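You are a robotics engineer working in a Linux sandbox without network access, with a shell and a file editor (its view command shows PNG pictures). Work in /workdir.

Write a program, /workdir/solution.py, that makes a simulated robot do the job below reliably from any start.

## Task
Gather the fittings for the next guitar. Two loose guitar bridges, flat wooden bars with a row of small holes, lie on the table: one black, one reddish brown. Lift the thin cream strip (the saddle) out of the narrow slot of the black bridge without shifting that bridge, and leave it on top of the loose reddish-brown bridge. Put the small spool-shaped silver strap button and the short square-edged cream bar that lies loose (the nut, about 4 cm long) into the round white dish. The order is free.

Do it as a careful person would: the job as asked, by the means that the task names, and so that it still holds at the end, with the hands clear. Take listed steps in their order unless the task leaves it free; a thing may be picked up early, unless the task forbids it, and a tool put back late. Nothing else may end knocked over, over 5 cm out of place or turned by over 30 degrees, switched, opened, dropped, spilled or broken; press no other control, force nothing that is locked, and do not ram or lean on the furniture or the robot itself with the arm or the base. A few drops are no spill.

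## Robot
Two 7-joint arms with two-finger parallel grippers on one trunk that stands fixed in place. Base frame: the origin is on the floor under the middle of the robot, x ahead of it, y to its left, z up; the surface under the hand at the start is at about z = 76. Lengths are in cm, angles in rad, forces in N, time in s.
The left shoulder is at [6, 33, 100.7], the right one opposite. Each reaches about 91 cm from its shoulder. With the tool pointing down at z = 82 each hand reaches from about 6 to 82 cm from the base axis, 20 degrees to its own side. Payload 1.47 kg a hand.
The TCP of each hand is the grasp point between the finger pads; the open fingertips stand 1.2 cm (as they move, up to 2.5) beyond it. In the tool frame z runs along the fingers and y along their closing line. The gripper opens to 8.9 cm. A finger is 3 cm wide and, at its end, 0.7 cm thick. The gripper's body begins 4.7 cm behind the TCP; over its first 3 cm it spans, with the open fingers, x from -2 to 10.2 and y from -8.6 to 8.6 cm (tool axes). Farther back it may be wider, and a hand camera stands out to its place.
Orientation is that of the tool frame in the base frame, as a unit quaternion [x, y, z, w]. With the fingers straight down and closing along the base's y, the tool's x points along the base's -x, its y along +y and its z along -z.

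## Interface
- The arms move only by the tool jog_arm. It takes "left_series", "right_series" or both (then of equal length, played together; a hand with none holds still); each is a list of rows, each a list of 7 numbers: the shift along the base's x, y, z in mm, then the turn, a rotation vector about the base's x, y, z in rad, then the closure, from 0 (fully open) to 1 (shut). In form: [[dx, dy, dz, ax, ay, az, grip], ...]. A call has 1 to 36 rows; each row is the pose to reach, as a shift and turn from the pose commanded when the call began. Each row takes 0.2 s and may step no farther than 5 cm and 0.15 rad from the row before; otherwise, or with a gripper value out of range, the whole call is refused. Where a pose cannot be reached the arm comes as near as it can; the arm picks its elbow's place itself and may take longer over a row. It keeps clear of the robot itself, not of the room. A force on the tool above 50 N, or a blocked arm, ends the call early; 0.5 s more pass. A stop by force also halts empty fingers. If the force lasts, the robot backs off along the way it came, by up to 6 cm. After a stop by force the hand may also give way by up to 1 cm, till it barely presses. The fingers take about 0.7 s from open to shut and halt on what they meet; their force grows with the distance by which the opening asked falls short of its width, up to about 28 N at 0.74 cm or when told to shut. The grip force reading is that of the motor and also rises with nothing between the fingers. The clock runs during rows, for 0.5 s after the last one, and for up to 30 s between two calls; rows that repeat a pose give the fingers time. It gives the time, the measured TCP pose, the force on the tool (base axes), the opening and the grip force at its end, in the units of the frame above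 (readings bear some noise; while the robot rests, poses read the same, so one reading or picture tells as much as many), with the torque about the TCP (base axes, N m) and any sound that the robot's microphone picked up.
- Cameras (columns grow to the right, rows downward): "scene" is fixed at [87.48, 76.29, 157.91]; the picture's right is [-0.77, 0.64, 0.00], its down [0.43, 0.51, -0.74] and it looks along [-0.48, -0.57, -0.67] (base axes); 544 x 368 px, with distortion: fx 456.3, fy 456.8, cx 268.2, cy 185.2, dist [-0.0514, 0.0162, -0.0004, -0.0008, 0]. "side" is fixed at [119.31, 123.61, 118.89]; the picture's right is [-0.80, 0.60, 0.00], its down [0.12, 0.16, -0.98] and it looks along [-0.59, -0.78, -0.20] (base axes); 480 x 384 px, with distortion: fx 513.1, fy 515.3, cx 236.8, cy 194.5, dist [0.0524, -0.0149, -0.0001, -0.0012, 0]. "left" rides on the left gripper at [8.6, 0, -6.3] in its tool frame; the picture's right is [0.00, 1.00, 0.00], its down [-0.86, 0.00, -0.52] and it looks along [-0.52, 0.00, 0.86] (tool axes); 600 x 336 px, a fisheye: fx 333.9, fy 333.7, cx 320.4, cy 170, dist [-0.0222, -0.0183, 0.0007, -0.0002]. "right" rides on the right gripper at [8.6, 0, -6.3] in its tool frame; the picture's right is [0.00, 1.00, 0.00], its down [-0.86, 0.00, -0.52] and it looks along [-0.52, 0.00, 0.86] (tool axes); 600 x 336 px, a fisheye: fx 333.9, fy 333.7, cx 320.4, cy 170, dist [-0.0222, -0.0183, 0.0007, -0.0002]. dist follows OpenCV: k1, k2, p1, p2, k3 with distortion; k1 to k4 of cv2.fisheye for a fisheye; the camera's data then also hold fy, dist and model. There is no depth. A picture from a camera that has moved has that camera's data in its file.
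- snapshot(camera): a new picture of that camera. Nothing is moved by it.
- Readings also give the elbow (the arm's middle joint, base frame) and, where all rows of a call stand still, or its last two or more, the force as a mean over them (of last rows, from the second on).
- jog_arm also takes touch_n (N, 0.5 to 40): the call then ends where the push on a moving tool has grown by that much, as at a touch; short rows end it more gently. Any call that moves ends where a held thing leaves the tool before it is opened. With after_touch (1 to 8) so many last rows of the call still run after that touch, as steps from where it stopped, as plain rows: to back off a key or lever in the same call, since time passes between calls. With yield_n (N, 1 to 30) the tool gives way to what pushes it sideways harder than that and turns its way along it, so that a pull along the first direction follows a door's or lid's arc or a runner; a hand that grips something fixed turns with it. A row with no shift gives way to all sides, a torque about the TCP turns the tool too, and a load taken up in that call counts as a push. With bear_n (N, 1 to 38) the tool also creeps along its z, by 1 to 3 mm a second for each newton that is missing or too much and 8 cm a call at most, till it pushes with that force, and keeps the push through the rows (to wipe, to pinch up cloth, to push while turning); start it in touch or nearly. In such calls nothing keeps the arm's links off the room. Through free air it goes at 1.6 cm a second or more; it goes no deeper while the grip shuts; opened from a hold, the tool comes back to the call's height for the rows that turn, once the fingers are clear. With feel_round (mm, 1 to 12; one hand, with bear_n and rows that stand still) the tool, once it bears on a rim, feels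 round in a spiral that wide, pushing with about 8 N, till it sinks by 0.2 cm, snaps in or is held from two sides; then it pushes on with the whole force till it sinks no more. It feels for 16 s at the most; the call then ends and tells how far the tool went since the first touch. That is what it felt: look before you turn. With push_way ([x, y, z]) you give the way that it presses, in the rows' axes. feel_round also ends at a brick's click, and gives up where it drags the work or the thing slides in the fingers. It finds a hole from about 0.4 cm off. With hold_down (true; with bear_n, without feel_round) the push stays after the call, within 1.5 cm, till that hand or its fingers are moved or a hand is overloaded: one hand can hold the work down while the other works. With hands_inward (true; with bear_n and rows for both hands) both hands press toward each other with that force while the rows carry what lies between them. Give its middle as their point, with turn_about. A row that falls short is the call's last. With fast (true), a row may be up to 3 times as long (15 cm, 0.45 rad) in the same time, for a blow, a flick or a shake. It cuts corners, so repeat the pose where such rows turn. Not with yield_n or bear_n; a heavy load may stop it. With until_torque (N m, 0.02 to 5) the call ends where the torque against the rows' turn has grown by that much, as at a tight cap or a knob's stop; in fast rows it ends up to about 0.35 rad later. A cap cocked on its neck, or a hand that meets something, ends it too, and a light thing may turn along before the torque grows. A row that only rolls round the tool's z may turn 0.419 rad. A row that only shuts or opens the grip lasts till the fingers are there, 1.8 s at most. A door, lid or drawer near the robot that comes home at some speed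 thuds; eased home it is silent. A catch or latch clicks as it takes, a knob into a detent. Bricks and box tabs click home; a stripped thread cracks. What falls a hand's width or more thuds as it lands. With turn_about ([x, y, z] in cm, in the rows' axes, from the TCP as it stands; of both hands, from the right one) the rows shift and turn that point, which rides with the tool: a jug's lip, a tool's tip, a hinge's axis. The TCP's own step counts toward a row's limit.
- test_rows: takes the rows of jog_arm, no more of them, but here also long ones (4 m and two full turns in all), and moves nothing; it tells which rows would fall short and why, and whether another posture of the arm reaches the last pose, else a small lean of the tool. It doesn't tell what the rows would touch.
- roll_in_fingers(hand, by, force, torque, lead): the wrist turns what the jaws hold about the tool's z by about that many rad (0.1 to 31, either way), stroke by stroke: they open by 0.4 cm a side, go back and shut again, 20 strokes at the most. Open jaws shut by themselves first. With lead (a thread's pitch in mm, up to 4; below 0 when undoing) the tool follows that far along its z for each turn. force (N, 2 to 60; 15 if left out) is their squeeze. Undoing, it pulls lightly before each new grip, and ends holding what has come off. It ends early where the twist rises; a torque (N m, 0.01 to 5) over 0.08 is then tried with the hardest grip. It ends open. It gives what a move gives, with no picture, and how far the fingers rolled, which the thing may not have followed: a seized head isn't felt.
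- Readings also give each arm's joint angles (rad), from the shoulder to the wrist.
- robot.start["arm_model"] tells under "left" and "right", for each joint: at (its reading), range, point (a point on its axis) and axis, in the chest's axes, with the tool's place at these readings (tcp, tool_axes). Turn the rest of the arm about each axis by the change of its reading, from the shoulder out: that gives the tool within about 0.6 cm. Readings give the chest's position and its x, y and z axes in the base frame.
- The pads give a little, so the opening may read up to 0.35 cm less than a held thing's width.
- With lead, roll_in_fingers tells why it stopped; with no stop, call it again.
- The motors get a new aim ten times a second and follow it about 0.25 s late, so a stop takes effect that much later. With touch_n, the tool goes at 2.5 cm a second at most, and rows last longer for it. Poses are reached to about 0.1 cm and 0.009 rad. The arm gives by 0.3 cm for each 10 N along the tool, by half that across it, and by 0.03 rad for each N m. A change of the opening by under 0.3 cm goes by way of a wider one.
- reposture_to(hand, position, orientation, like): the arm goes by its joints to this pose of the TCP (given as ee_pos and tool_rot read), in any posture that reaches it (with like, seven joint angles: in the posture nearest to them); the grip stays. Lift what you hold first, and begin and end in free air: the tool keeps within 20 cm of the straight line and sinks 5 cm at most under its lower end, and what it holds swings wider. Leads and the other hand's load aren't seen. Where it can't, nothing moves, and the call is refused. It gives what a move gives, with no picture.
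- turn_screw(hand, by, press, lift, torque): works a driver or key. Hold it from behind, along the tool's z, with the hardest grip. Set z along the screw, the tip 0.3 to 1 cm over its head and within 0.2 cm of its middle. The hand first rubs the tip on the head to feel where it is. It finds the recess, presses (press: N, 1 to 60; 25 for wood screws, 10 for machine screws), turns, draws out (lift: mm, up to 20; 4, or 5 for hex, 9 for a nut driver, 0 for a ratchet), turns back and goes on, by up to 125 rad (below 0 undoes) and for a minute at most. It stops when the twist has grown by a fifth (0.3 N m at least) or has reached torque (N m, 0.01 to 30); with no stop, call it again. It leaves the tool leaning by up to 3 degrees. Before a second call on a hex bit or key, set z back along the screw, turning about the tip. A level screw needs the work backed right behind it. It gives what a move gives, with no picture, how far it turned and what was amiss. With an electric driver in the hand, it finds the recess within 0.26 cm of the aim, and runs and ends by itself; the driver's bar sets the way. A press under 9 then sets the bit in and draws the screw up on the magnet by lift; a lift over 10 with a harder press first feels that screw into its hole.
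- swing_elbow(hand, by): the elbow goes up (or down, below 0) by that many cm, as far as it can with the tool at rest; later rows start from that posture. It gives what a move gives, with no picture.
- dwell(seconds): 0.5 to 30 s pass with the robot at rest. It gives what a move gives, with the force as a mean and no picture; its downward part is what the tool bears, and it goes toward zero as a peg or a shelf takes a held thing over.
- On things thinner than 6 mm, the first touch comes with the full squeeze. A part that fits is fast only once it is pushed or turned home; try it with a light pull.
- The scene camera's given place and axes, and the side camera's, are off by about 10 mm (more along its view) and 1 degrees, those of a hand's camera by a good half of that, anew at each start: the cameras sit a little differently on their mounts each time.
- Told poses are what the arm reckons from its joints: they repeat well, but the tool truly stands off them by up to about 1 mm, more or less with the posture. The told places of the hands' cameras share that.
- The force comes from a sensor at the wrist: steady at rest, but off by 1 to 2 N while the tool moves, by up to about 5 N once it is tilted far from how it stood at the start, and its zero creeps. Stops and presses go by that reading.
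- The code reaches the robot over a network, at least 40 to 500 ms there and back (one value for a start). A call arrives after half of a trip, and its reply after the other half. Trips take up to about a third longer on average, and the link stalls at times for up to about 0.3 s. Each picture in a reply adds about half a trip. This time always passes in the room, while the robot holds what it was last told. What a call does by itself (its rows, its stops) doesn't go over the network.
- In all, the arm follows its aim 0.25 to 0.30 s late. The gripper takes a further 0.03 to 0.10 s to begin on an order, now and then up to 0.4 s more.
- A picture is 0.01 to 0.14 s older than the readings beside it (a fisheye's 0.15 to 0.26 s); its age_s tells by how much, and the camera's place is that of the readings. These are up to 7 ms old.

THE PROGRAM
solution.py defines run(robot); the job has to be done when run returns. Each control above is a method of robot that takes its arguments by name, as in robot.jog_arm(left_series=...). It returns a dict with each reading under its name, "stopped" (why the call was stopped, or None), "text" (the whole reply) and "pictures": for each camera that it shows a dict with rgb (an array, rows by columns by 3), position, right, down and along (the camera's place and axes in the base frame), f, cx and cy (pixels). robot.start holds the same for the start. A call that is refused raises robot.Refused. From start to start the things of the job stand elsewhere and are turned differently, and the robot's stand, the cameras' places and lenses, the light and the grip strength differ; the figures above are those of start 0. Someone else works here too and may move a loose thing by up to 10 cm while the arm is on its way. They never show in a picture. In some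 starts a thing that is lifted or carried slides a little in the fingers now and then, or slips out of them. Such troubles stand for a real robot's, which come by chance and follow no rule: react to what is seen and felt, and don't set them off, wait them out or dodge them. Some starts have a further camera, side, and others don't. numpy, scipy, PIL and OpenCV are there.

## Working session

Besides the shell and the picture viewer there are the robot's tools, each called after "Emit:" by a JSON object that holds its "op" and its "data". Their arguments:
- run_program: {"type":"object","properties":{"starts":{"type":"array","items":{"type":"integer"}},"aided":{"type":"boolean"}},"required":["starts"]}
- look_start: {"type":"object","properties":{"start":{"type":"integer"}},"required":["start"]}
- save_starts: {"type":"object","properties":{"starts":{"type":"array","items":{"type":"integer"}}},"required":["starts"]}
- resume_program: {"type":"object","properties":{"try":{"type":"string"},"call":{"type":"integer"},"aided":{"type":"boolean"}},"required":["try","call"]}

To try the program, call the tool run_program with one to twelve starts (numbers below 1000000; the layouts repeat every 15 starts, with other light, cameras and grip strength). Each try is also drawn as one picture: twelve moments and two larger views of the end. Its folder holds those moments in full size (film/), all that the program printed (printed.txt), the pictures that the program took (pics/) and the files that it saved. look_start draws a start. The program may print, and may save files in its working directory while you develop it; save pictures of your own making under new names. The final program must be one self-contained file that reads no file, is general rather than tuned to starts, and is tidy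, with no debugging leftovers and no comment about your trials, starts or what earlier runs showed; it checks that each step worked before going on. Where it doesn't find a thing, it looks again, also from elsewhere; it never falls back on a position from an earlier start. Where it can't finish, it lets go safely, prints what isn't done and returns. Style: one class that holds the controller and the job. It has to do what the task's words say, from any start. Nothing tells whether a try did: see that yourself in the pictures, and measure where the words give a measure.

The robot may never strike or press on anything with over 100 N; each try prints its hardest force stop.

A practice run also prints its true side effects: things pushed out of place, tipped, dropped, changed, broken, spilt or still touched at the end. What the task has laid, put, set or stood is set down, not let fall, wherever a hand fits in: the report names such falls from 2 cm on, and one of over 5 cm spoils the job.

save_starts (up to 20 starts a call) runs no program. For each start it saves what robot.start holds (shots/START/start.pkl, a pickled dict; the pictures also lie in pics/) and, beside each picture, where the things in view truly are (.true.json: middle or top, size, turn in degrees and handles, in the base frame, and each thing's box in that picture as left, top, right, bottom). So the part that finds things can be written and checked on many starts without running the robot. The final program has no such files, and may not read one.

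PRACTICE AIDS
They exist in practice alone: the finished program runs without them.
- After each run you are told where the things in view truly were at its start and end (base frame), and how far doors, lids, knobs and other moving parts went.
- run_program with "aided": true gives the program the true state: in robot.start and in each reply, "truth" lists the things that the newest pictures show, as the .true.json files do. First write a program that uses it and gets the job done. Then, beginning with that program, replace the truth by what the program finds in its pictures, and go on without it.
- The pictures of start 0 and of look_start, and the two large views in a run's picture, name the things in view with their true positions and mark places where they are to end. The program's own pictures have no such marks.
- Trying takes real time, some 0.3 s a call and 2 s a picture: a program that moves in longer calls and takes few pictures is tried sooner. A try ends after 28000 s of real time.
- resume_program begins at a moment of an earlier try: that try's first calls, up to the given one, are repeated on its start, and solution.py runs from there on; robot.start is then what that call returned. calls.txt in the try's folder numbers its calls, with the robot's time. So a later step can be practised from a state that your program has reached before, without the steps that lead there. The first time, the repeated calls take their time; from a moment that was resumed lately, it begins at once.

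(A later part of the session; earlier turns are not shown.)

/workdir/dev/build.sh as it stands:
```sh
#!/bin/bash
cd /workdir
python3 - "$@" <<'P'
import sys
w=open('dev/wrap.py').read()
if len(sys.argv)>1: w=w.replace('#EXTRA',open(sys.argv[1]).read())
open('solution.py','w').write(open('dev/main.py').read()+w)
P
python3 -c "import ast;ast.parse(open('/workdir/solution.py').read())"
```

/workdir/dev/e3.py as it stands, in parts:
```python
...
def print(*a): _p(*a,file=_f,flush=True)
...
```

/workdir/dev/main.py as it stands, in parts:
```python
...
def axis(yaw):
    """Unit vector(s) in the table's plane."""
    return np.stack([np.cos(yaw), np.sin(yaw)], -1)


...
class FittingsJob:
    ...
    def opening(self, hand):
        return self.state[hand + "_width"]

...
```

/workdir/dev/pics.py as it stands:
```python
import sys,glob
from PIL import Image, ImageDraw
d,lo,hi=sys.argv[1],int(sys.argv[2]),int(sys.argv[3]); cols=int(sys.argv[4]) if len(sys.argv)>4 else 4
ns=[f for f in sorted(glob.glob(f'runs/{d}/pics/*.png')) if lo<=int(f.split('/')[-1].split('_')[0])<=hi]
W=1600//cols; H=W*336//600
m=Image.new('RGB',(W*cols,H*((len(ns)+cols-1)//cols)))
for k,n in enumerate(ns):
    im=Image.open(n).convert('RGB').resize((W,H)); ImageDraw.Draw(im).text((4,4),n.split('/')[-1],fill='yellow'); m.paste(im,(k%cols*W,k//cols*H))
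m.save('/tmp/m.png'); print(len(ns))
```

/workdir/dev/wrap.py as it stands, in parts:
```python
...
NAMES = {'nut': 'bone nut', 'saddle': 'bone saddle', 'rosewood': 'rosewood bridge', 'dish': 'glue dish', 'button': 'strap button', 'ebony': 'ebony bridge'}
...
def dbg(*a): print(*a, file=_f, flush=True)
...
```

Emit:
{"op": "run_program", "data": {"starts": [210000,223501,237002,250503,264004,277505,291006,304507,318008,331509,345010,358511]}}

```text
start 210000: the program ran to its end; ended at 219 s after 120 calls; force stops 0; side effects: none; picture: runs/028_start210000/film.png
truly, at the start (base frame, cm): bone saddle middle [74.2, 20.3, 77.1], turned -33.0 degrees; rosewood bridge middle [52.4, -10.7, 76.4], turned 109.0 degrees; strap button middle [35.8, 1.4, 76.7], turned 110.0 degrees; glue dish middle [63.2, -6.0, 77.7], turned 69.0 degrees; bone nut middle [43.5, -24.6, 76.3], turned -98.0 degrees; ebony bridge middle [73.9, 19.7, 76.7], turned -33.0 degrees; notebook cover middle [69.0, 62.9, 77.0], turned to -0.0 degrees (shut 0.0, open 170.0); black notebook middle [69.0, 62.9, 76.5], turned 8.0 degrees; paper note middle [69.8, 8.3, 76.2], its own corners [[67.8, 2.9, 76.0], [74.9, 5.8, 76.1], [71.7, 13.6, 76.3], [64.6, 10.8, 76.0]], 100% lying open
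truly, at the end (base frame, cm): bone saddle middle [52.5, -10.8, 77.3], turned 109.0 degrees; rosewood bridge middle [52.4, -10.7, 76.4], turned 109.0 degrees; strap button middle [62.8, -6.2, 77.5], turned 94.0 degrees; glue dish middle [63.2, -6.0, 77.7], turned 69.0 degrees; bone nut middle [64.1, -6.0, 77.1], turned -82.0 degrees; ebony bridge middle [73.8, 19.7, 76.7], turned -33.0 degrees; notebook cover middle [69.0, 62.9, 77.0], turned to -0.0 degrees (shut 0.0, open 170.0); black notebook middle [69.0, 62.9, 76.5], turned 8.0 degrees; moisture meter key middle [71.6, -70.4, 78.2], slid to -0.0 (shut 0.0, open 0.2); glue brush middle [68.5, -49.0, 76.8], turned 92.0 degrees; moisture meter middle [72.1, -68.5, 77.1], turned 75.0 degrees; beeswax block middle [82.0, -64.0, 77.0], turned 60.0 degrees; felt buffing block middle [82.0, -74.0, 77.5], turned 20.0 degrees
truly, parts that move: notebook cover turns from 0 (shut) to 170 (open) degrees: -0 at the start, -0 to -0 on the way, -0 at the end; moisture meter key slides from 0 (shut) to 2 (open) mm: -0 at the start, -0 to -0 on the way, -0 at the end
All three fittings are in place.

start 223501: the program ran to its end; ended at 212 s after 120 calls; force stops 0; side effects: none; picture: runs/028_start223501/film.png
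truly, at the start (base frame, cm): bone saddle middle [69.2, 10.3, 77.1], turned -33.0 degrees; rosewood bridge middle [35.8, -19.1, 76.4], turned -112.0 degrees; strap button middle [38.4, -2.6, 76.7], turned 70.0 degrees; glue dish middle [46.1, -25.8, 77.7], turned 178.0 degrees; bone nut middle [32.1, -0.5, 76.3], turned 138.0 degrees; ebony bridge middle [68.9, 9.7, 76.7], turned -33.0 degrees; paper note middle [64.8, -1.7, 76.2], its own corners [[62.8, -7.1, 76.0], [69.9, -4.2, 76.1], [66.7, 3.6, 76.3], [59.6, 0.8, 76.0]], 100% lying open; pebble middle [70.1, -0.3, 76.9], turned 50.0 degrees; bridge pin middle [74.0, -0.3, 76.6], turned 25.0 degrees; pebble middle [76.8, 1.9, 76.9], turned 0.0 degrees
truly, at the end (base frame, cm): bone saddle middle [36.0, -18.9, 77.3], turned -112.0 degrees; rosewood bridge middle [35.8, -19.1, 76.4], turned -112.0 degrees; strap button middle [46.5, -25.3, 77.5], turned 95.0 degrees; glue dish middle [46.1, -25.8, 77.7], turned 179.0 degrees; bone nut middle [45.4, -25.9, 77.1], turned 97.0 degrees; ebony bridge middle [68.9, 9.8, 76.7], turned -33.0 degrees; glue brush middle [63.5, -59.0, 76.8], turned 92.0 degrees; notebook cover middle [64.0, 52.9, 77.0], turned to -0.0 degrees (shut 0.0, open 170.0); black notebook middle [64.0, 52.9, 76.5], turned 8.0 degrees; moisture meter key middle [66.6, -80.4, 78.2], slid to -0.0 (shut 0.0, open 0.2); moisture meter middle [67.1, -78.5, 77.1], turned 75.0 degrees; beeswax block middle [77.0, -74.0, 77.0], turned 60.0 degrees; felt buffing block middle [77.0, -84.0, 77.5], turned 20.0 degrees
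truly, parts that move: notebook cover turns from 0 (shut) to 170 (open) degrees: -0 at the start, -0 to -0 on the way, -0 at the end; moisture meter key slides from 0 (shut) to 2 (open) mm: -0 at the start, -0 to -0 on the way, -0 at the end
All three fittings are in place.

start 237002: the program ran to its end; ended at 186 s after 120 calls; force stops 0; side effects: none; picture: runs/028_start237002/film.png
truly, at the start (base frame, cm): bone saddle middle [69.2, 20.3, 77.1], turned -33.0 degrees; rosewood bridge middle [39.3, 8.5, 76.4], turned 166.0 degrees; strap button middle [40.9, -7.4, 76.7], turned 60.0 degrees; glue dish middle [33.5, -24.8, 77.7], turned -174.0 degrees; bone nut middle [48.0, -27.5, 76.3], turned -103.0 degrees; ebony bridge middle [68.9, 19.7, 76.7], turned -33.0 degrees; notebook cover middle [64.0, 62.9, 77.0], turned to -0.0 degrees (shut 0.0, open 170.0); black notebook middle [64.0, 62.9, 76.5], turned 8.0 degrees
truly, at the end (base frame, cm): bone saddle middle [39.4, 8.6, 77.3], turned 167.0 degrees; rosewood bridge middle [39.3, 8.5, 76.4], turned 166.0 degrees; strap button middle [33.0, -24.6, 77.5], turned 87.0 degrees; glue dish middle [33.5, -24.8, 77.7], turned -174.0 degrees; bone nut middle [34.3, -24.8, 77.1], turned -93.0 degrees; ebony bridge middle [68.9, 19.8, 76.7], turned -33.0 degrees; notebook cover middle [64.0, 62.9, 77.0], turned to -0.0 degrees (shut 0.0, open 170.0); black notebook middle [64.0, 62.9, 76.5], turned 8.0 degrees; moisture meter key middle [66.6, -70.4, 78.2], slid to -0.0 (shut 0.0, open 0.2); moisture meter middle [67.1, -68.5, 77.1], turned 75.0 degrees; glue brush middle [63.5, -49.0, 76.8], turned 92.0 degrees; beeswax block middle [77.0, -64.0, 77.0], turned 60.0 degrees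; felt buffing block middle [77.0, -74.0, 77.5], turned 20.0 degrees
truly, parts that move: notebook cover turns from 0 (shut) to 170 (open) degrees: -0 at the start, -0 to -0 on the way, -0 at the end; moisture meter key slides from 0 (shut) to 2 (open) mm: -0 at the start, -0 to -0 on the way, -0 at the end
All three fittings are in place.

start 250503: the program ran to its end; ended at 236 s after 119 calls; force stops 0; side effects: none; picture: runs/028_start250503/film.png
truly, at the start (base frame, cm): bone saddle middle [74.2, 15.3, 77.1], turned -33.0 degrees; rosewood bridge middle [50.6, 2.9, 76.4], turned 16.0 degrees; strap button middle [42.0, -29.0, 76.7], turned -100.0 degrees; glue dish middle [55.0, -27.3, 77.7], turned 33.0 degrees; bone nut middle [60.7, -18.8, 76.3], turned 59.0 degrees; ebony bridge middle [73.9, 14.7, 76.7], turned -33.0 degrees; notebook cover middle [69.0, 57.9, 77.0], turned to -0.0 degrees (shut 0.0, open 170.0); black notebook middle [69.0, 57.9, 76.5], turned 8.0 degrees
truly, at the end (base frame, cm): bone saddle middle [50.6, 2.9, 77.3], turned -164.0 degrees; rosewood bridge middle [50.6, 2.9, 76.4], turned 16.0 degrees; strap button middle [55.0, -26.9, 77.5], turned -126.0 degrees; glue dish middle [55.1, -27.4, 77.7], turned 34.0 degrees; bone nut middle [55.9, -28.0, 77.1], turned 51.0 degrees; ebony bridge middle [73.8, 14.7, 76.7], turned -33.0 degrees; notebook cover middle [69.0, 57.9, 77.0], turned to -0.0 degrees (shut 0.0, open 170.0); glue brush middle [68.5, -54.0, 76.8], turned 92.0 degrees; black notebook middle [69.0, 57.9, 76.5], turned 8.0 degrees; moisture meter key middle [71.6, -75.4, 78.2], slid to -0.0 (shut 0.0, open 0.2); moisture meter middle [72.1, -73.5, 77.1], turned 75.0 degrees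; beeswax block middle [82.0, -69.0, 77.0], turned 60.0 degrees
truly, parts that move: notebook cover turns from 0 (shut) to 170 (open) degrees: -0 at the start, -0 to -0 on the way, -0 at the end; moisture meter key slides from 0 (shut) to 2 (open) mm: -0 at the start, -0 to -0 on the way, -0 at the end
All three fittings are in place.

start 264004: the program ran to its end; ended at 255 s after 120 calls; force stops 0; side effects: none; picture: runs/028_start264004/film.png
truly, at the start (base frame, cm): bone saddle middle [74.2, 20.3, 77.1], turned -33.0 degrees; rosewood bridge middle [55.0, 9.9, 76.4], turned -180.0 degrees; strap button middle [61.4, -14.9, 76.7], turned -126.0 degrees; glue dish middle [54.4, 2.3, 77.7], turned -15.0 degrees; bone nut middle [46.7, -30.9, 76.3], turned 49.0 degrees; ebony bridge middle [73.9, 19.7, 76.7], turned -33.0 degrees; paper note middle [69.8, 8.3, 76.2], its own corners [[67.8, 2.9, 76.0], [74.9, 5.8, 76.1], [71.7, 13.6, 76.3], [64.6, 10.8, 76.0]], 100% lying open
truly, at the end (base frame, cm): bone saddle middle [55.6, 9.9, 77.3], turned -180.0 degrees; rosewood bridge middle [55.0, 9.9, 76.4], turned -180.0 degrees; strap button middle [54.0, 2.7, 77.5], turned -99.0 degrees; glue dish middle [54.4, 2.3, 77.7], turned -15.0 degrees; bone nut middle [55.4, 2.2, 77.1], turned 78.0 degrees; ebony bridge middle [73.9, 19.7, 76.7], turned -33.0 degrees; notebook cover middle [69.0, 62.9, 77.0], turned to -0.0 degrees (shut 0.0, open 170.0); black notebook middle [69.0, 62.9, 76.5], turned 8.0 degrees; moisture meter key middle [71.6, -70.4, 78.2], slid to -0.0 (shut 0.0, open 0.2); moisture meter middle [72.1, -68.5, 77.1], turned 75.0 degrees; glue brush middle [68.5, -49.0, 76.8], turned 92.0 degrees; beeswax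 block middle [82.0, -64.0, 77.0], turned 60.0 degrees; felt buffing block middle [82.0, -74.0, 77.5], turned 20.0 degrees
truly, parts that move: notebook cover turns from 0 (shut) to 170 (open) degrees: -0 at the start, -0 to -0 on the way, -0 at the end; moisture meter key slides from 0 (shut) to 2 (open) mm: -0 at the start, -0 to -0 on the way, -0 at the end
All three fittings are in place.

start 277505: the program ran to its end; ended at 245 s after 137 calls; force stops 0; side effects: none; picture: runs/028_start277505/film.png
truly, at the start (base frame, cm): bone saddle middle [69.2, 15.3, 77.1], turned -33.0 degrees; rosewood bridge middle [43.2, -2.6, 76.4], turned -109.0 degrees; strap button middle [30.1, -14.7, 76.7], turned 167.0 degrees; glue dish middle [42.1, -25.6, 77.7], turned 15.0 degrees; bone nut middle [55.3, -33.2, 76.3], turned 29.0 degrees; ebony bridge middle [68.9, 14.7, 76.7], turned -33.0 degrees; notebook cover middle [64.0, 57.9, 77.0], turned to -0.0 degrees (shut 0.0, open 170.0); black notebook middle [64.0, 57.9, 76.5], turned 8.0 degrees
truly, at the end (base frame, cm): bone saddle middle [43.9, -2.9, 76.8], turned -109.0 degrees; rosewood bridge middle [43.3, -2.6, 76.4], turned -109.0 degrees; strap button middle [42.2, -25.3, 77.5], turned -139.0 degrees; glue dish middle [42.3, -25.8, 77.7], turned 14.0 degrees; bone nut middle [43.0, -26.6, 77.1], turned 37.0 degrees; ebony bridge middle [68.9, 14.8, 76.7], turned -33.0 degrees; notebook cover middle [64.0, 57.9, 77.0], turned to -0.0 degrees (shut 0.0, open 170.0); black notebook middle [64.0, 57.9, 76.5], turned 8.0 degrees; glue brush middle [63.5, -54.0, 76.8], turned 92.0 degrees; moisture meter key middle [66.6, -75.4, 78.2], slid to -0.0 (shut 0.0, open 0.2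); moisture meter middle [67.1, -73.5, 77.1], turned 75.0 degrees; beeswax block middle [77.0, -69.0, 77.0], turned 60.0 degrees; felt buffing block middle [77.0, -79.0, 77.5], turned 20.0 degrees
truly, parts that move: notebook cover turns from 0 (shut) to 170 (open) degrees: -0 at the start, -0 to -0 on the way, -0 at the end; moisture meter key slides from 0 (shut) to 2 (open) mm: -0 at the start, -0 to -0 on the way, -0 at the end
saddle: it slipped out of the fingers; trying again
saddle: it slipped out of the fingers; trying again
All three fittings are in place.

start 291006: the program ran to its end; ended at 204 s after 120 calls; force stops 0; side effects: none; picture: runs/028_start291006/film.png
truly, at the start (base frame, cm): bone saddle middle [74.2, 20.3, 77.1], turned -33.0 degrees; rosewood bridge middle [48.6, 5.7, 76.4], turned -80.0 degrees; strap button middle [41.5, 8.6, 76.7], turned 95.0 degrees; glue dish middle [57.8, -12.1, 77.7], turned -139.0 degrees; bone nut middle [40.0, -8.7, 76.3], turned -31.0 degrees; ebony bridge middle [73.9, 19.7, 76.7], turned -33.0 degrees; notebook cover middle [69.0, 62.9, 77.0], turned to -0.0 degrees (shut 0.0, open 170.0); black notebook middle [69.0, 62.9, 76.5], turned 8.0 degrees
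truly, at the end (base frame, cm): bone saddle middle [48.7, 6.0, 77.3], turned -80.0 degrees; rosewood bridge middle [48.6, 5.7, 76.4], turned -80.0 degrees; strap button middle [58.4, -12.0, 77.5], turned 136.0 degrees; glue dish middle [57.9, -12.1, 77.7], turned -138.0 degrees; bone nut middle [57.4, -12.6, 77.1], turned -44.0 degrees; ebony bridge middle [73.9, 19.7, 76.7], turned -33.0 degrees; notebook cover middle [69.0, 62.9, 77.0], turned to -0.0 degrees (shut 0.0, open 170.0); black notebook middle [69.0, 62.9, 76.5], turned 8.0 degrees; moisture meter key middle [71.6, -70.4, 78.2], slid to -0.0 (shut 0.0, open 0.2); glue brush middle [68.5, -49.0, 76.8], turned 92.0 degrees; moisture meter middle [72.1, -68.5, 77.1], turned 75.0 degrees; beeswax block middle [82.0, -64.0, 77.0], turned 60.0 degrees; felt buffing block middle [82.0, -74.0, 77.5], turned 20.0 degrees
truly, parts that move: notebook cover turns from 0 (shut) to 170 (open) degrees: -0 at the start, -0 to -0 on the way, -0 at the end; moisture meter key slides from 0 (shut) to 2 (open) mm: -0 at the start, -0 to -0 on the way, -0 at the end
All three fittings are in place.

start 304507: the program ran to its end; ended at 179 s after 119 calls; force stops 0; side effects: none; picture: runs/028_start304507/film.png
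truly, at the start (base frame, cm): bone saddle middle [69.2, 15.3, 77.1], turned -33.0 degrees; rosewood bridge middle [47.4, 3.6, 76.4], turned -2.0 degrees; strap button middle [50.0, -6.5, 76.7], turned -28.0 degrees; glue dish middle [58.4, -34.0, 77.7], turned -20.0 degrees; bone nut middle [42.9, -7.7, 76.3], turned -142.0 degrees; ebony bridge middle [68.9, 14.7, 76.7], turned -33.0 degrees; notebook cover middle [64.0, 57.9, 77.0], turned to -0.0 degrees (shut 0.0, open 170.0); black notebook middle [64.0, 57.9, 76.5], turned 8.0 degrees
truly, at the end (base frame, cm): bone saddle middle [47.6, 3.4, 77.3], turned 179.0 degrees; rosewood bridge middle [47.4, 3.6, 76.4], turned -2.0 degrees; strap button middle [58.5, -33.4, 77.5], turned 3.0 degrees; glue dish middle [58.4, -34.0, 77.7], turned -20.0 degrees; bone nut middle [58.5, -35.0, 77.1], turned -178.0 degrees; ebony bridge middle [68.8, 14.7, 76.7], turned -33.0 degrees; notebook cover middle [64.0, 57.9, 77.0], turned to -0.0 degrees (shut 0.0, open 170.0); black notebook middle [64.0, 57.9, 76.5], turned 8.0 degrees; glue brush middle [63.5, -54.0, 76.8], turned 92.0 degrees; moisture meter key middle [66.6, -75.4, 78.2], slid to -0.0 (shut 0.0, open 0.2); moisture meter middle [67.1, -73.5, 77.1], turned 75.0 degrees; beeswax block middle [77.0, -69.0, 77.0], turned 60.0 degrees; felt buffing block middle [77.0, -79.0, 77.5], turned 20.0 degrees
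truly, parts that move: notebook cover turns from 0 (shut) to 170 (open) degrees: -0 at the start, -0 to -0 on the way, -0 at the end; moisture meter key slides from 0 (shut) to 2 (open) mm: -0 at the start, -0 to -0 on the way, -0 at the end
All three fittings are in place.

start 318008: the program ran to its end; ended at 172 s after 120 calls; force stops 0; side effects: none; picture: runs/028_start318008/film.png
truly, at the start (base frame, cm): bone saddle middle [69.2, 15.3, 77.1], turned -33.0 degrees; rosewood bridge middle [52.8, -16.6, 76.4], turned -159.0 degrees; strap button middle [45.4, -24.1, 76.7], turned -143.0 degrees; glue dish middle [53.0, -28.5, 77.7], turned -87.0 degrees; bone nut middle [50.1, -6.5, 76.3], turned 41.0 degrees; ebony bridge middle [68.9, 14.7, 76.7], turned -33.0 degrees; notebook cover middle [64.0, 57.9, 77.0], turned to -0.0 degrees (shut 0.0, open 170.0); black notebook middle [64.0, 57.9, 76.5], turned 8.0 degrees
truly, at the end (base frame, cm): bone saddle middle [53.0, -16.5, 77.3], turned -159.0 degrees; rosewood bridge middle [52.8, -16.6, 76.4], turned -159.0 degrees; strap button middle [53.1, -27.6, 77.5], turned -163.0 degrees; glue dish middle [53.0, -28.5, 77.7], turned -87.0 degrees; bone nut middle [53.3, -29.3, 77.1], turned 14.0 degrees; ebony bridge middle [68.8, 14.7, 76.7], turned -33.0 degrees; notebook cover middle [64.0, 57.9, 77.0], turned to -0.0 degrees (shut 0.0, open 170.0); black notebook middle [64.0, 57.9, 76.5], turned 8.0 degrees; glue brush middle [63.5, -54.0, 76.8], turned 92.0 degrees; moisture meter key middle [66.6, -75.4, 78.2], slid to -0.0 (shut 0.0, open 0.2); moisture meter middle [67.1, -73.5, 77.1], turned 75.0 degrees; beeswax block middle [77.0, -69.0, 77.0], turned 60.0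 degrees; felt buffing block middle [77.0, -79.0, 77.5], turned 20.0 degrees
truly, parts that move: notebook cover turns from 0 (shut) to 170 (open) degrees: -0 at the start, -0 to -0 on the way, -0 at the end; moisture meter key slides from 0 (shut) to 2 (open) mm: -0 at the start, -0 to -0 on the way, -0 at the end
All three fittings are in place.

start 331509: the program ran to its end; ended at 216 s after 143 calls; force stops 0; side effects: none; picture: runs/028_start331509/film.png
truly, at the start (base frame, cm): bone saddle middle [74.2, 20.3, 77.1], turned -33.0 degrees; rosewood bridge middle [48.1, -2.6, 76.4], turned -9.0 degrees; strap button middle [50.3, -15.8, 76.7], turned 26.0 degrees; glue dish middle [46.4, -25.3, 77.7], turned 23.0 degrees; bone nut middle [33.5, -16.9, 76.3], turned 78.0 degrees; ebony bridge middle [73.9, 19.7, 76.7], turned -33.0 degrees; notebook cover middle [69.0, 62.9, 77.0], turned to -0.0 degrees (shut 0.0, open 170.0); black notebook middle [69.0, 62.9, 76.5], turned 8.0 degrees
truly, at the end (base frame, cm): bone saddle middle [48.1, -2.7, 77.0], turned 171.0 degrees; rosewood bridge middle [48.1, -2.6, 76.4], turned -9.0 degrees; strap button middle [46.6, -24.9, 77.5], turned 61.0 degrees; glue dish middle [46.6, -25.4, 77.7], turned 22.0 degrees; bone nut middle [47.9, -26.0, 77.1], turned 64.0 degrees; ebony bridge middle [73.8, 19.7, 76.7], turned -33.0 degrees; notebook cover middle [69.0, 62.9, 77.0], turned to -0.0 degrees (shut 0.0, open 170.0); black notebook middle [69.0, 62.9, 76.5], turned 8.0 degrees; moisture meter key middle [71.6, -70.4, 78.2], slid to -0.0 (shut 0.0, open 0.2); glue brush middle [68.5, -49.0, 76.8], turned 92.0 degrees; moisture meter middle [72.1, -68.5, 77.1], turned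 75.0 degrees; beeswax block middle [82.0, -64.0, 77.0], turned 60.0 degrees; felt buffing block middle [82.0, -74.0, 77.5], turned 20.0 degrees
truly, parts that move: notebook cover turns from 0 (shut) to 170 (open) degrees: -0 at the start, -0 to -0 on the way, -0 at the end; moisture meter key slides from 0 (shut) to 2 (open) mm: -0 at the start, -0 to -0 on the way, -0 at the end
saddle: it slipped out of the fingers; trying again
All three fittings are in place.

start 345010: the program ran to its end; ended at 225 s after 122 calls; force stops 0; side effects: none; picture: runs/028_start345010/film.png
truly, at the start (base frame, cm): bone saddle middle [69.2, 10.3, 77.1], turned -33.0 degrees; rosewood bridge middle [43.7, -2.9, 76.4], turned -17.0 degrees; strap button middle [40.9, -29.3, 76.7], turned -110.0 degrees; glue dish middle [50.2, -23.6, 77.7], turned -57.0 degrees; bone nut middle [41.6, -15.7, 76.3], turned -158.0 degrees; ebony bridge middle [68.9, 9.7, 76.7], turned -33.0 degrees; paper note middle [64.8, -1.7, 76.2], its own corners [[62.8, -7.1, 76.0], [69.9, -4.2, 76.1], [66.7, 3.6, 76.3], [59.6, 0.8, 76.0]], 100% lying open; pebble middle [70.1, -0.3, 76.9], turned 50.0 degrees; bridge pin middle [74.0, -0.3, 76.6], turned 25.0 degrees; pebble middle [76.8, 1.9, 76.9], turned 0.0 degrees; glue brush middle [63.5, -59.0, 76.8], turned 92.0 degrees; bridge pin middle [79.8, 1.2, 76.6], turned 12.0 degrees
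truly, at the end (base frame, cm): bone saddle middle [43.6, -3.0, 77.3], turned 163.0 degrees; rosewood bridge middle [43.7, -2.9, 76.4], turned -16.0 degrees; strap button middle [50.4, -23.6, 77.5], turned -170.0 degrees; glue dish middle [50.3, -24.0, 77.7], turned -57.0 degrees; bone nut middle [50.5, -24.7, 77.1], turned -170.0 degrees; ebony bridge middle [68.8, 9.7, 76.7], turned -34.0 degrees; glue brush middle [63.5, -59.0, 76.8], turned 92.0 degrees; notebook cover middle [64.0, 52.9, 77.0], turned to -0.0 degrees (shut 0.0, open 170.0); black notebook middle [64.0, 52.9, 76.5], turned 8.0 degrees; moisture meter key middle [66.6, -80.4, 78.2], slid to -0.0 (shut 0.0, open 0.2); moisture meter middle [67.1, -78.5, 77.1], turned 75.0 degrees; beeswax block middle [77.0, -74.0, 77.0], turned 60.0 degrees; felt buffing block middle [77.0, -84.0, 77.5], turned 20.0 degrees
truly, parts that move: notebook cover turns from 0 (shut) to 170 (open) degrees: -0 at the start, -0 to -0 on the way, -0 at the end; moisture meter key slides from 0 (shut) to 2 (open) mm: -0 at the start, -0 to -0 on the way, -0 at the end
All three fittings are in place.

start 358511: the program ran to its end; ended at 212 s after 124 calls; force stops 0; side effects: none; picture: runs/028_start358511/film.png
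truly, at the start (base frame, cm): bone saddle middle [69.2, 20.3, 77.1], turned -33.0 degrees; rosewood bridge middle [50.1, -5.7, 76.4], turned -62.0 degrees; strap button middle [30.2, -6.8, 76.7], turned -118.0 degrees; glue dish middle [43.7, -25.1, 77.7], turned 75.0 degrees; bone nut middle [48.4, -33.5, 76.3], turned -11.0 degrees; ebony bridge middle [68.9, 19.7, 76.7], turned -33.0 degrees; paper note middle [64.8, 8.3, 76.2], its own corners [[62.8, 2.9, 76.0], [69.9, 5.8, 76.1], [66.7, 13.6, 76.3], [59.6, 10.8, 76.0]], 100% lying open; glue brush middle [63.5, -49.0, 76.8], turned 92.0 degrees; pebble middle [70.1, 9.7, 76.9], turned 50.0 degrees; bridge pin middle [74.0, 9.7, 76.6], turned 25.0 degrees; pebble middle [76.8, 11.9, 76.9], turned 0.0 degrees
truly, at the end (base frame, cm): bone saddle middle [50.3, -5.7, 77.3], turned 118.0 degrees; rosewood bridge middle [50.1, -5.7, 76.4], turned -62.0 degrees; strap button middle [43.7, -25.0, 77.5], turned -179.0 degrees; glue dish middle [43.7, -25.2, 77.7], turned 75.0 degrees; bone nut middle [43.8, -26.2, 77.1], turned 1.0 degrees; ebony bridge middle [68.9, 19.8, 76.7], turned -33.0 degrees; notebook cover middle [64.0, 62.9, 77.0], turned to -0.0 degrees (shut 0.0, open 170.0); black notebook middle [64.0, 62.9, 76.5], turned 8.0 degrees; moisture meter key middle [66.6, -70.4, 78.2], slid to -0.0 (shut 0.0, open 0.2); moisture meter middle [67.1, -68.5, 77.1], turned 75.0 degrees; glue brush middle [63.5, -49.0, 76.8], turned 92.0 degrees; beeswax block middle [77.0, -64.0, 77.0], turned 60.0 degrees; felt buffing block middle [77.0, -74.0, 77.5], turned 20.0 degrees
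truly, parts that move: notebook cover turns from 0 (shut) to 170 (open) degrees: -0 at the start, -0 to -0 on the way, -0 at the end; moisture meter key slides from 0 (shut) to 2 (open) mm: -0 at the start, -0 to -0 on the way, -0 at the end
All three fittings are in place.
```

View /workdir/runs/028_start277505/film.png

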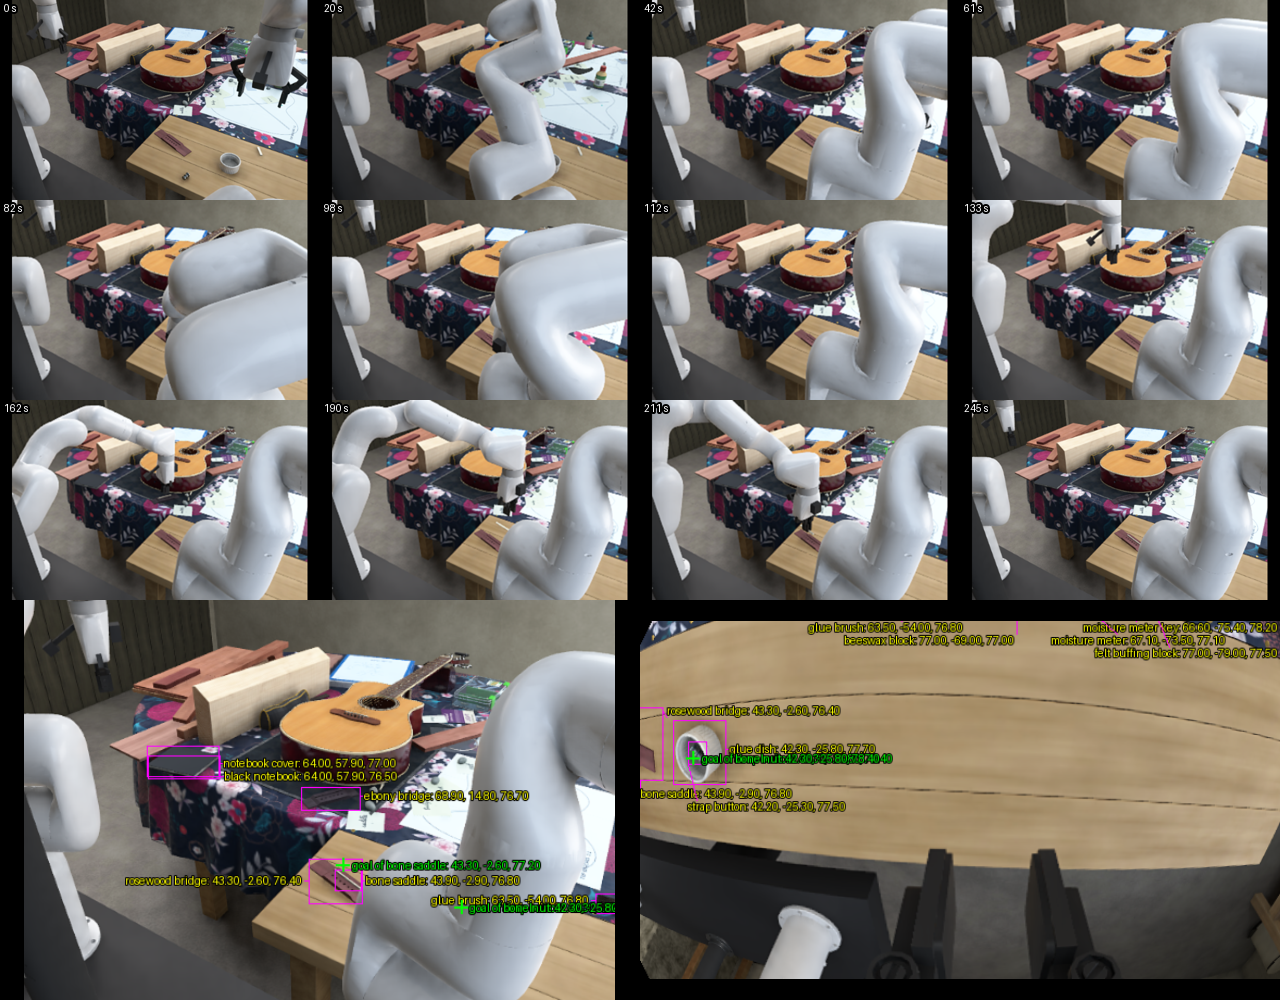

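```bash
cd /workdir && ls runs/028_start277505/pics | tail -22 | tr '\n' ' '; tail -62 runs/028_start277505/calls.txt | tr '\n' ';'; python3 dev/pics.py 028_start277505 18 60 4
```

```text
109_left.json 109_left.png 117_left.json 117_left.png 123_left.json 123_left.png 126_left.json 126_left.png 130_left.json 130_left.png 133_left.json 133_left.png 143_left.json 143_left.png 147_left.json 147_left.png 152_left.json 152_left.png 160_right.json 160_right.png 163_right.json 163_right.png 76 137.8 s test_rows;77 142.0 s jog_arm;78 142.3 s snapshot;79 142.9 s test_rows;80 147.9 s jog_arm;81 148.3 s snapshot;82 153.7 s test_rows;83 158.4 s jog_arm;84 158.8 s snapshot;85 160.0 s test_rows;86 161.9 s jog_arm;87 162.3 s snapshot;88 164.0 s jog_arm;89 168.4 s jog_arm;90 169.5 s jog_arm;91 171.1 s jog_arm;92 172.8 s jog_arm;93 174.6 s jog_arm;94 174.9 s snapshot;95 175.6 s test_rows;96 180.2 s jog_arm;97 180.5 s test_rows;98 183.1 s jog_arm;99 183.5 s snapshot;100 184.4 s test_rows;101 186.2 s jog_arm;102 186.6 s snapshot;103 187.9 s test_rows;104 189.7 s jog_arm;105 190.1 s snapshot;106 191.3 s test_rows;107 193.1 s jog_arm;108 193.4 s snapshot;109 195.1 s jog_arm;110 199.6 s jog_arm;111 200.8 s jog_arm;112 202.1 s jog_arm;113 203.9 s jog_arm;114 205.6 s jog_arm;115 206.0 s test_rows;116 208.4 s jog_arm;117 208.8 s snapshot;118 209.7 s test_rows;119 211.1 s jog_arm;120 211.4 s snapshot;121 213.7 s jog_arm;122 218.5 s jog_arm;123 218.9 s test_rows;124 221.0 s jog_arm;125 221.4 s snapshot;126 223.3 s jog_arm;127 223.7 s test_rows;128 230.3 s jog_arm;129 230.7 s test_rows;130 235.4 s jog_arm;131 235.8 s snapshot;132 236.6 s test_rows;133 237.9 s jog_arm;134 238.3 s snapshot;135 240.0 s jog_arm;136 240.4 s test_rows;137 244.8 s jog_arm;8
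```

```bash
cd /workdir && python3 dev/pics.py 028_start277505 123 152 3
```

```text
7
```

View /tmp/m.png

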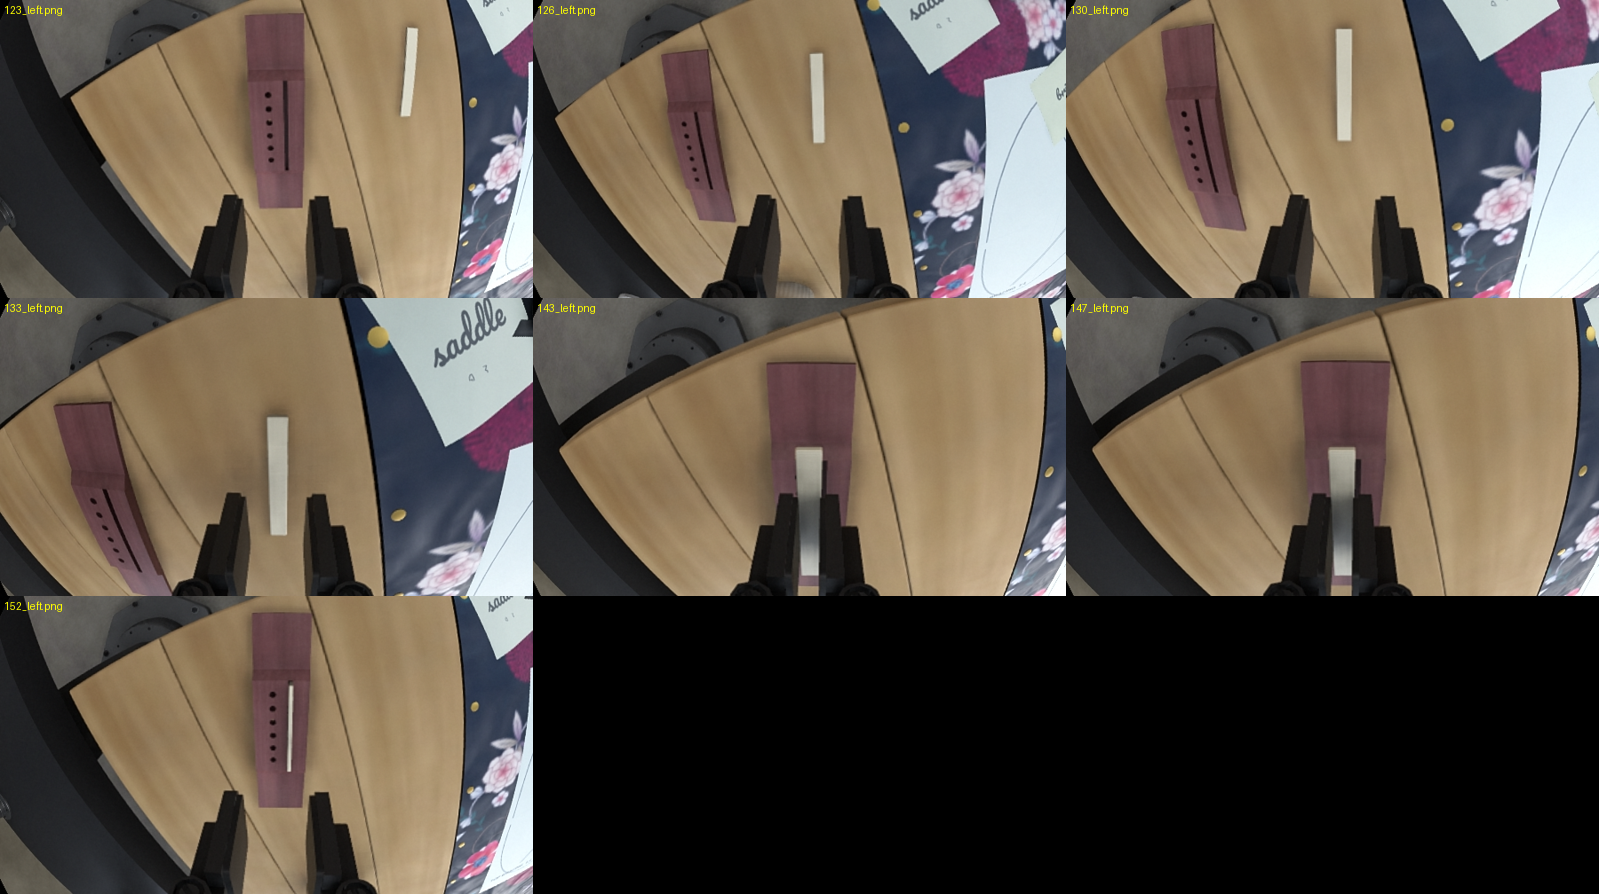

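```bash
cd /workdir && cat > solution.py <<'E'
def run(robot):
    s = robot.start
    print({k: s[k] for k in ("time_s", "stopped", "left_ee_pos", "left_width", "left_ft_force", "left_finger_force")})
    print(s.get("text", "")[:600])
    r = robot.snapshot(camera="left")
    print([(t["name"], t["centre"], t["yaw"], t["tilt"]) for t in r.get("truth", []) if "saddle" in t["name"] or "rosewood" in t["name"]])
E
```

```text
(no output)
```

Emit:
{"op": "resume_program", "data": {"try": "028_start277505", "call": 122, "aided": true}}

```text
start 277505: the program ran to its end; ended at 219 s after 1 calls; force stops 0; side effects: saddle is still touched; picture: runs/029_start277505/film.png
truly, at the start (base frame, cm): bone saddle middle [69.2, 15.3, 77.1], turned -33.0 degrees; rosewood bridge middle [43.2, -2.6, 76.4], turned -109.0 degrees; strap button middle [30.1, -14.7, 76.7], turned 167.0 degrees; glue dish middle [42.1, -25.6, 77.7], turned 15.0 degrees; bone nut middle [55.3, -33.2, 76.3], turned 29.0 degrees; ebony bridge middle [68.9, 14.7, 76.7], turned -33.0 degrees; notebook cover middle [64.0, 57.9, 77.0], turned to -0.0 degrees (shut 0.0, open 170.0); black notebook middle [64.0, 57.9, 76.5], turned 8.0 degrees
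truly, at the end (base frame, cm): bone saddle middle [43.8, -2.9, 76.8], turned -109.0 degrees; rosewood bridge middle [43.2, -2.6, 76.4], turned -109.0 degrees; strap button middle [42.2, -25.3, 77.5], turned -139.0 degrees; glue dish middle [42.3, -25.8, 77.7], turned 14.0 degrees; bone nut middle [43.0, -26.6, 77.1], turned 37.0 degrees; ebony bridge middle [68.9, 14.8, 76.7], turned -33.0 degrees; paper note middle [64.8, 3.3, 76.2], its own corners [[62.8, -2.1, 76.0], [69.9, 0.8, 76.1], [66.7, 8.6, 76.3], [59.6, 5.8, 76.0]], 100% lying open; pebble middle [70.1, 4.7, 76.9], turned 50.0 degrees; glue brush middle [63.5, -54.0, 76.8], turned 92.0 degrees; moisture meter key middle [66.6, -75.4, 78.2], slid to -0.0 (shut 0.0, open 0.2); moisture meter middle [67.1, -73.5, 77.1], turned 75.0 degrees; pebble middle [76.8, 6.9, 76.9], turned 0.0 degrees; paper note middle [79.0, -7.0, 76.1], its own corners [[76.9, -13.2, 76.0], [85.3, -8.7, 76.1], [81.1, -0.8, 76.0], [72.7, -5.2, 76.1]], 100% lying open; beeswax block middle [77.0, -69.0, 77.0], turned 60.0 degrees; felt buffing block middle [77.0, -79.0, 77.5], turned 20.0 degrees
truly, parts that move: notebook cover turns from 0 (shut) to 170 (open) degrees: -0 at the start, -0 to -0 on the way, -0 at the end; moisture meter key slides from 0 (shut) to 2 (open) mm: -0 at the start, -0 to -0 on the way, -0 at the end
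{'time_s': 218.5, 'stopped': "stopped in row 19 (left hand): the force on the tool changed by as much as was asked; the commanded pose now lies on the row's line, as far along as the tool got", 'left_ee_pos': [43.28, -2.53, 79.66], 'left_width': 0.0, 'left_ft_force': [0.0, -0.9, 3.8], 'left_finger_force': 20.3}
time_s: 218.5
left_ee_pos: [43.28, -2.53, 79.66]
left_tool_rot: [0.812, 0.584, 0.001, 0.006]
left_ft_force: [0.0, -0.9, 3.8]
left_torque: [0.05, 0.03, -0.01]
left_width: 0.0
left_finger_force: 20.3
left_joint angles: [0.232, 0.452, 0.552, 2.056, -0.356, 0.712, 2.255]
left_elbow: [21.7, 26.4, 125.1]
right_ee_pos: [48.01, -62.95, 103.98]
right_tool_rot: [1.0, -0.025, 0.0, 0.002]
right_ft_force: [0.1, 0.1, 0.1]
right_torque: [0.0, 0.02, 0.01]
right_width: 2.48
right_finger_force: 0.0
right_joint angles: [-0.328, 0.131, -0.312, 1.682, 0.038, 1.333, -0.597]
right_elbow: [13.78, -37.39, 129.1]
left 
[('bone saddle', [43.8, -2.9, 76.8], -109.0, 2), ('rosewood bridge', [43.2, -2.6, 76.4], -109.0, 0)]
```

```bash
cd /workdir && cp dev/main.py solution.py && grep -l "slipped" runs/*/printed.txt | while read f; do echo "$f: $(grep -c 'saddle: it slipped' $f) saddle, $(grep -c 'nut: it slipped' $f) nut, $(grep -c 'button: it slipped' $f) button"; done; ls runs | wc -l; grep -h "JOGFAIL.*slipped" runs/0{07,08,09,10,11,12,13,14}_*/dev.txt | cut -c1-230 | head -40
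```

```text
runs/009_start30/printed.txt: 1 saddle, 2 nut, 1 button
runs/009_start31/printed.txt: 1 saddle, 1 nut, 1 button
runs/009_start33/printed.txt: 1 saddle, 1 nut, 1 button
runs/009_start36/printed.txt: 1 saddle, 1 nut, 1 button
runs/009_start39/printed.txt: 1 saddle, 1 nut, 1 button
runs/009_start43/printed.txt: 1 saddle, 1 nut, 1 button
runs/010_start30/printed.txt: 1 saddle, 1 nut, 1 button
runs/010_start31/printed.txt: 1 saddle, 1 nut, 1 button
runs/010_start33/printed.txt: 1 saddle, 1 nut, 1 button
runs/010_start36/printed.txt: 1 saddle, 1 nut, 1 button
runs/010_start38/printed.txt: 1 saddle, 1 nut, 1 button
runs/010_start43/printed.txt: 3 saddle, 1 nut, 1 button
runs/011_start32/printed.txt: 1 saddle, 1 nut, 1 button
runs/011_start33/printed.txt: 1 saddle, 1 nut, 1 button
runs/011_start34/printed.txt: 1 saddle, 1 nut, 1 button
runs/011_start35/printed.txt: 1 saddle, 1 nut, 1 button
runs/011_start38/printed.txt: 2 saddle, 1 nut, 1 button
runs/011_start43/printed.txt: 1 saddle, 1 nut, 1 button
runs/013_start32/printed.txt: 2 saddle, 1 nut, 1 button
runs/013_start33/printed.txt: 1 saddle, 1 nut, 1 button
runs/013_start37/printed.txt: 1 saddle, 1 nut, 1 button
runs/013_start40/printed.txt: 1 saddle, 1 nut, 1 button
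runs/013_start41/printed.txt: 1 saddle, 1 nut, 1 button
runs/013_start42/printed.txt: 1 saddle, 1 nut, 1 button
runs/013_start44/printed.txt: 1 saddle, 1 nut, 1 button
runs/013_start45/printed.txt: 1 saddle, 1 nut, 1 button
runs/015_start106/printed.txt: 2 saddle, 0 nut, 0 button
runs/016_start113/printed.txt: 2 saddle, 0 nut, 0 button
runs/016_start117/printed.txt: 1 saddle, 0 nut, 0 button
runs/016_start4007/printed.txt: 1 saddle, 0 nut, 0 button
runs/016_start6004/printed.txt: 1 saddle, 0 nut, 0 button
runs/023_start102011/printed.txt: 1 saddle, 0 nut, 0 button
runs/023_start156000/printed.txt: 1 saddle, 0 nut, 0 button
runs/028_start277505/printed.txt: 2 saddle, 0 nut, 0 button
runs/028_start331509/printed.txt: 1 saddle, 0 nut, 0 button
129
 133.0 JOGFAIL RuntimeError('it slipped out of the fingers') ['set_aside', 'set_aside', 'carry', 'carry', 'travel'] [ 46.73 -24.83  82.98  -1.72] [ 46.76 -24.84  82.94  -1.71] [1.639, 0.422, -1.445, 2.393, 0.604, 0.791, -1.672]
 223.2 JOGFAIL RuntimeError('it slipped out of the fingers') ['deliver', 'place', 'carry', 'carry', 'travel'] [65.96  8.87 83.44 -0.71] [66.7  10.36 83.32 -0.68] [0.468, 0.752, -0.161, 1.354, 0.133, 1.045, 2.744]
 772.2 JOGFAIL RuntimeError('it slipped out of the fingers') ['deliver', 'place', 'carry', 'carry', 'travel'] [47.    1.23 82.92 -3.18] [46.96  1.26 82.95 -3.18] [0.349, 0.356, 0.326, 2.023, -0.157, 0.785, 0.733]
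 803.4 JOGFAIL RuntimeError('it slipped out of the fingers') ['deliver', 'place', 'carry', 'carry', 'travel'] [47.    1.24 82.92 -3.18] [46.99  1.3  82.93 -3.17] [0.337, 0.354, 0.339, 2.03, -0.164, 0.777, 0.742]
 274.0 JOGFAIL RuntimeError('it slipped out of the fingers') ['deliver', 'place', 'carry', 'carry', 'travel'] [ 58.63 -15.46  82.92  -2.66] [60.33 -2.49 82.89 -1.69] [0.606, 0.756, -0.038, 1.351, 0.03, 1.037, 2.016]
 463.9 JOGFAIL RuntimeError('it slipped out of the fingers') ['deliver', 'place', 'set_down', 'feel_down', 'feel_down'] (np.float64(39.514359975491125), np.float64(8.439270676196436), np.float64(78.6231651443305), np.float64(-3.37
```

```bash
cd /workdir && cat > dev/x_slide.py <<'E'
class Dev(Dev):
    def look(self, hand):
        v = super().look(hand)
        if self.held:
            t = self.T[NAMES[self.held.item]]; p = np.array(self.state[hand + '_ee_pos']); d = np.array(t['centre']) - p
            a = self.aim[hand][3]
            dbg('      INHAND', self.held.item, 'along %.2f across %.2f below %.2f' % (d[:2] @ axis(a), d[:2] @ axis(a + np.pi / 2), -d[2]), 'tilt', t['tilt'], 'w', self.opening(hand))
        return v
    def pick(self, hand, item):
        super().pick(hand, item)
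        if item != 'saddle' or self.held.thing.kind != 'seated': self.look(hand)
    def jog(self, hand, poses, touch=None):
        try: return super().jog(hand, poses, touch)
        except RuntimeError:
            dbg('      STOPPED', self.state['stopped'], self.opening(hand)); raise
E
bash dev/build.sh dev/x_slide.py
```

```text
(no output)
```

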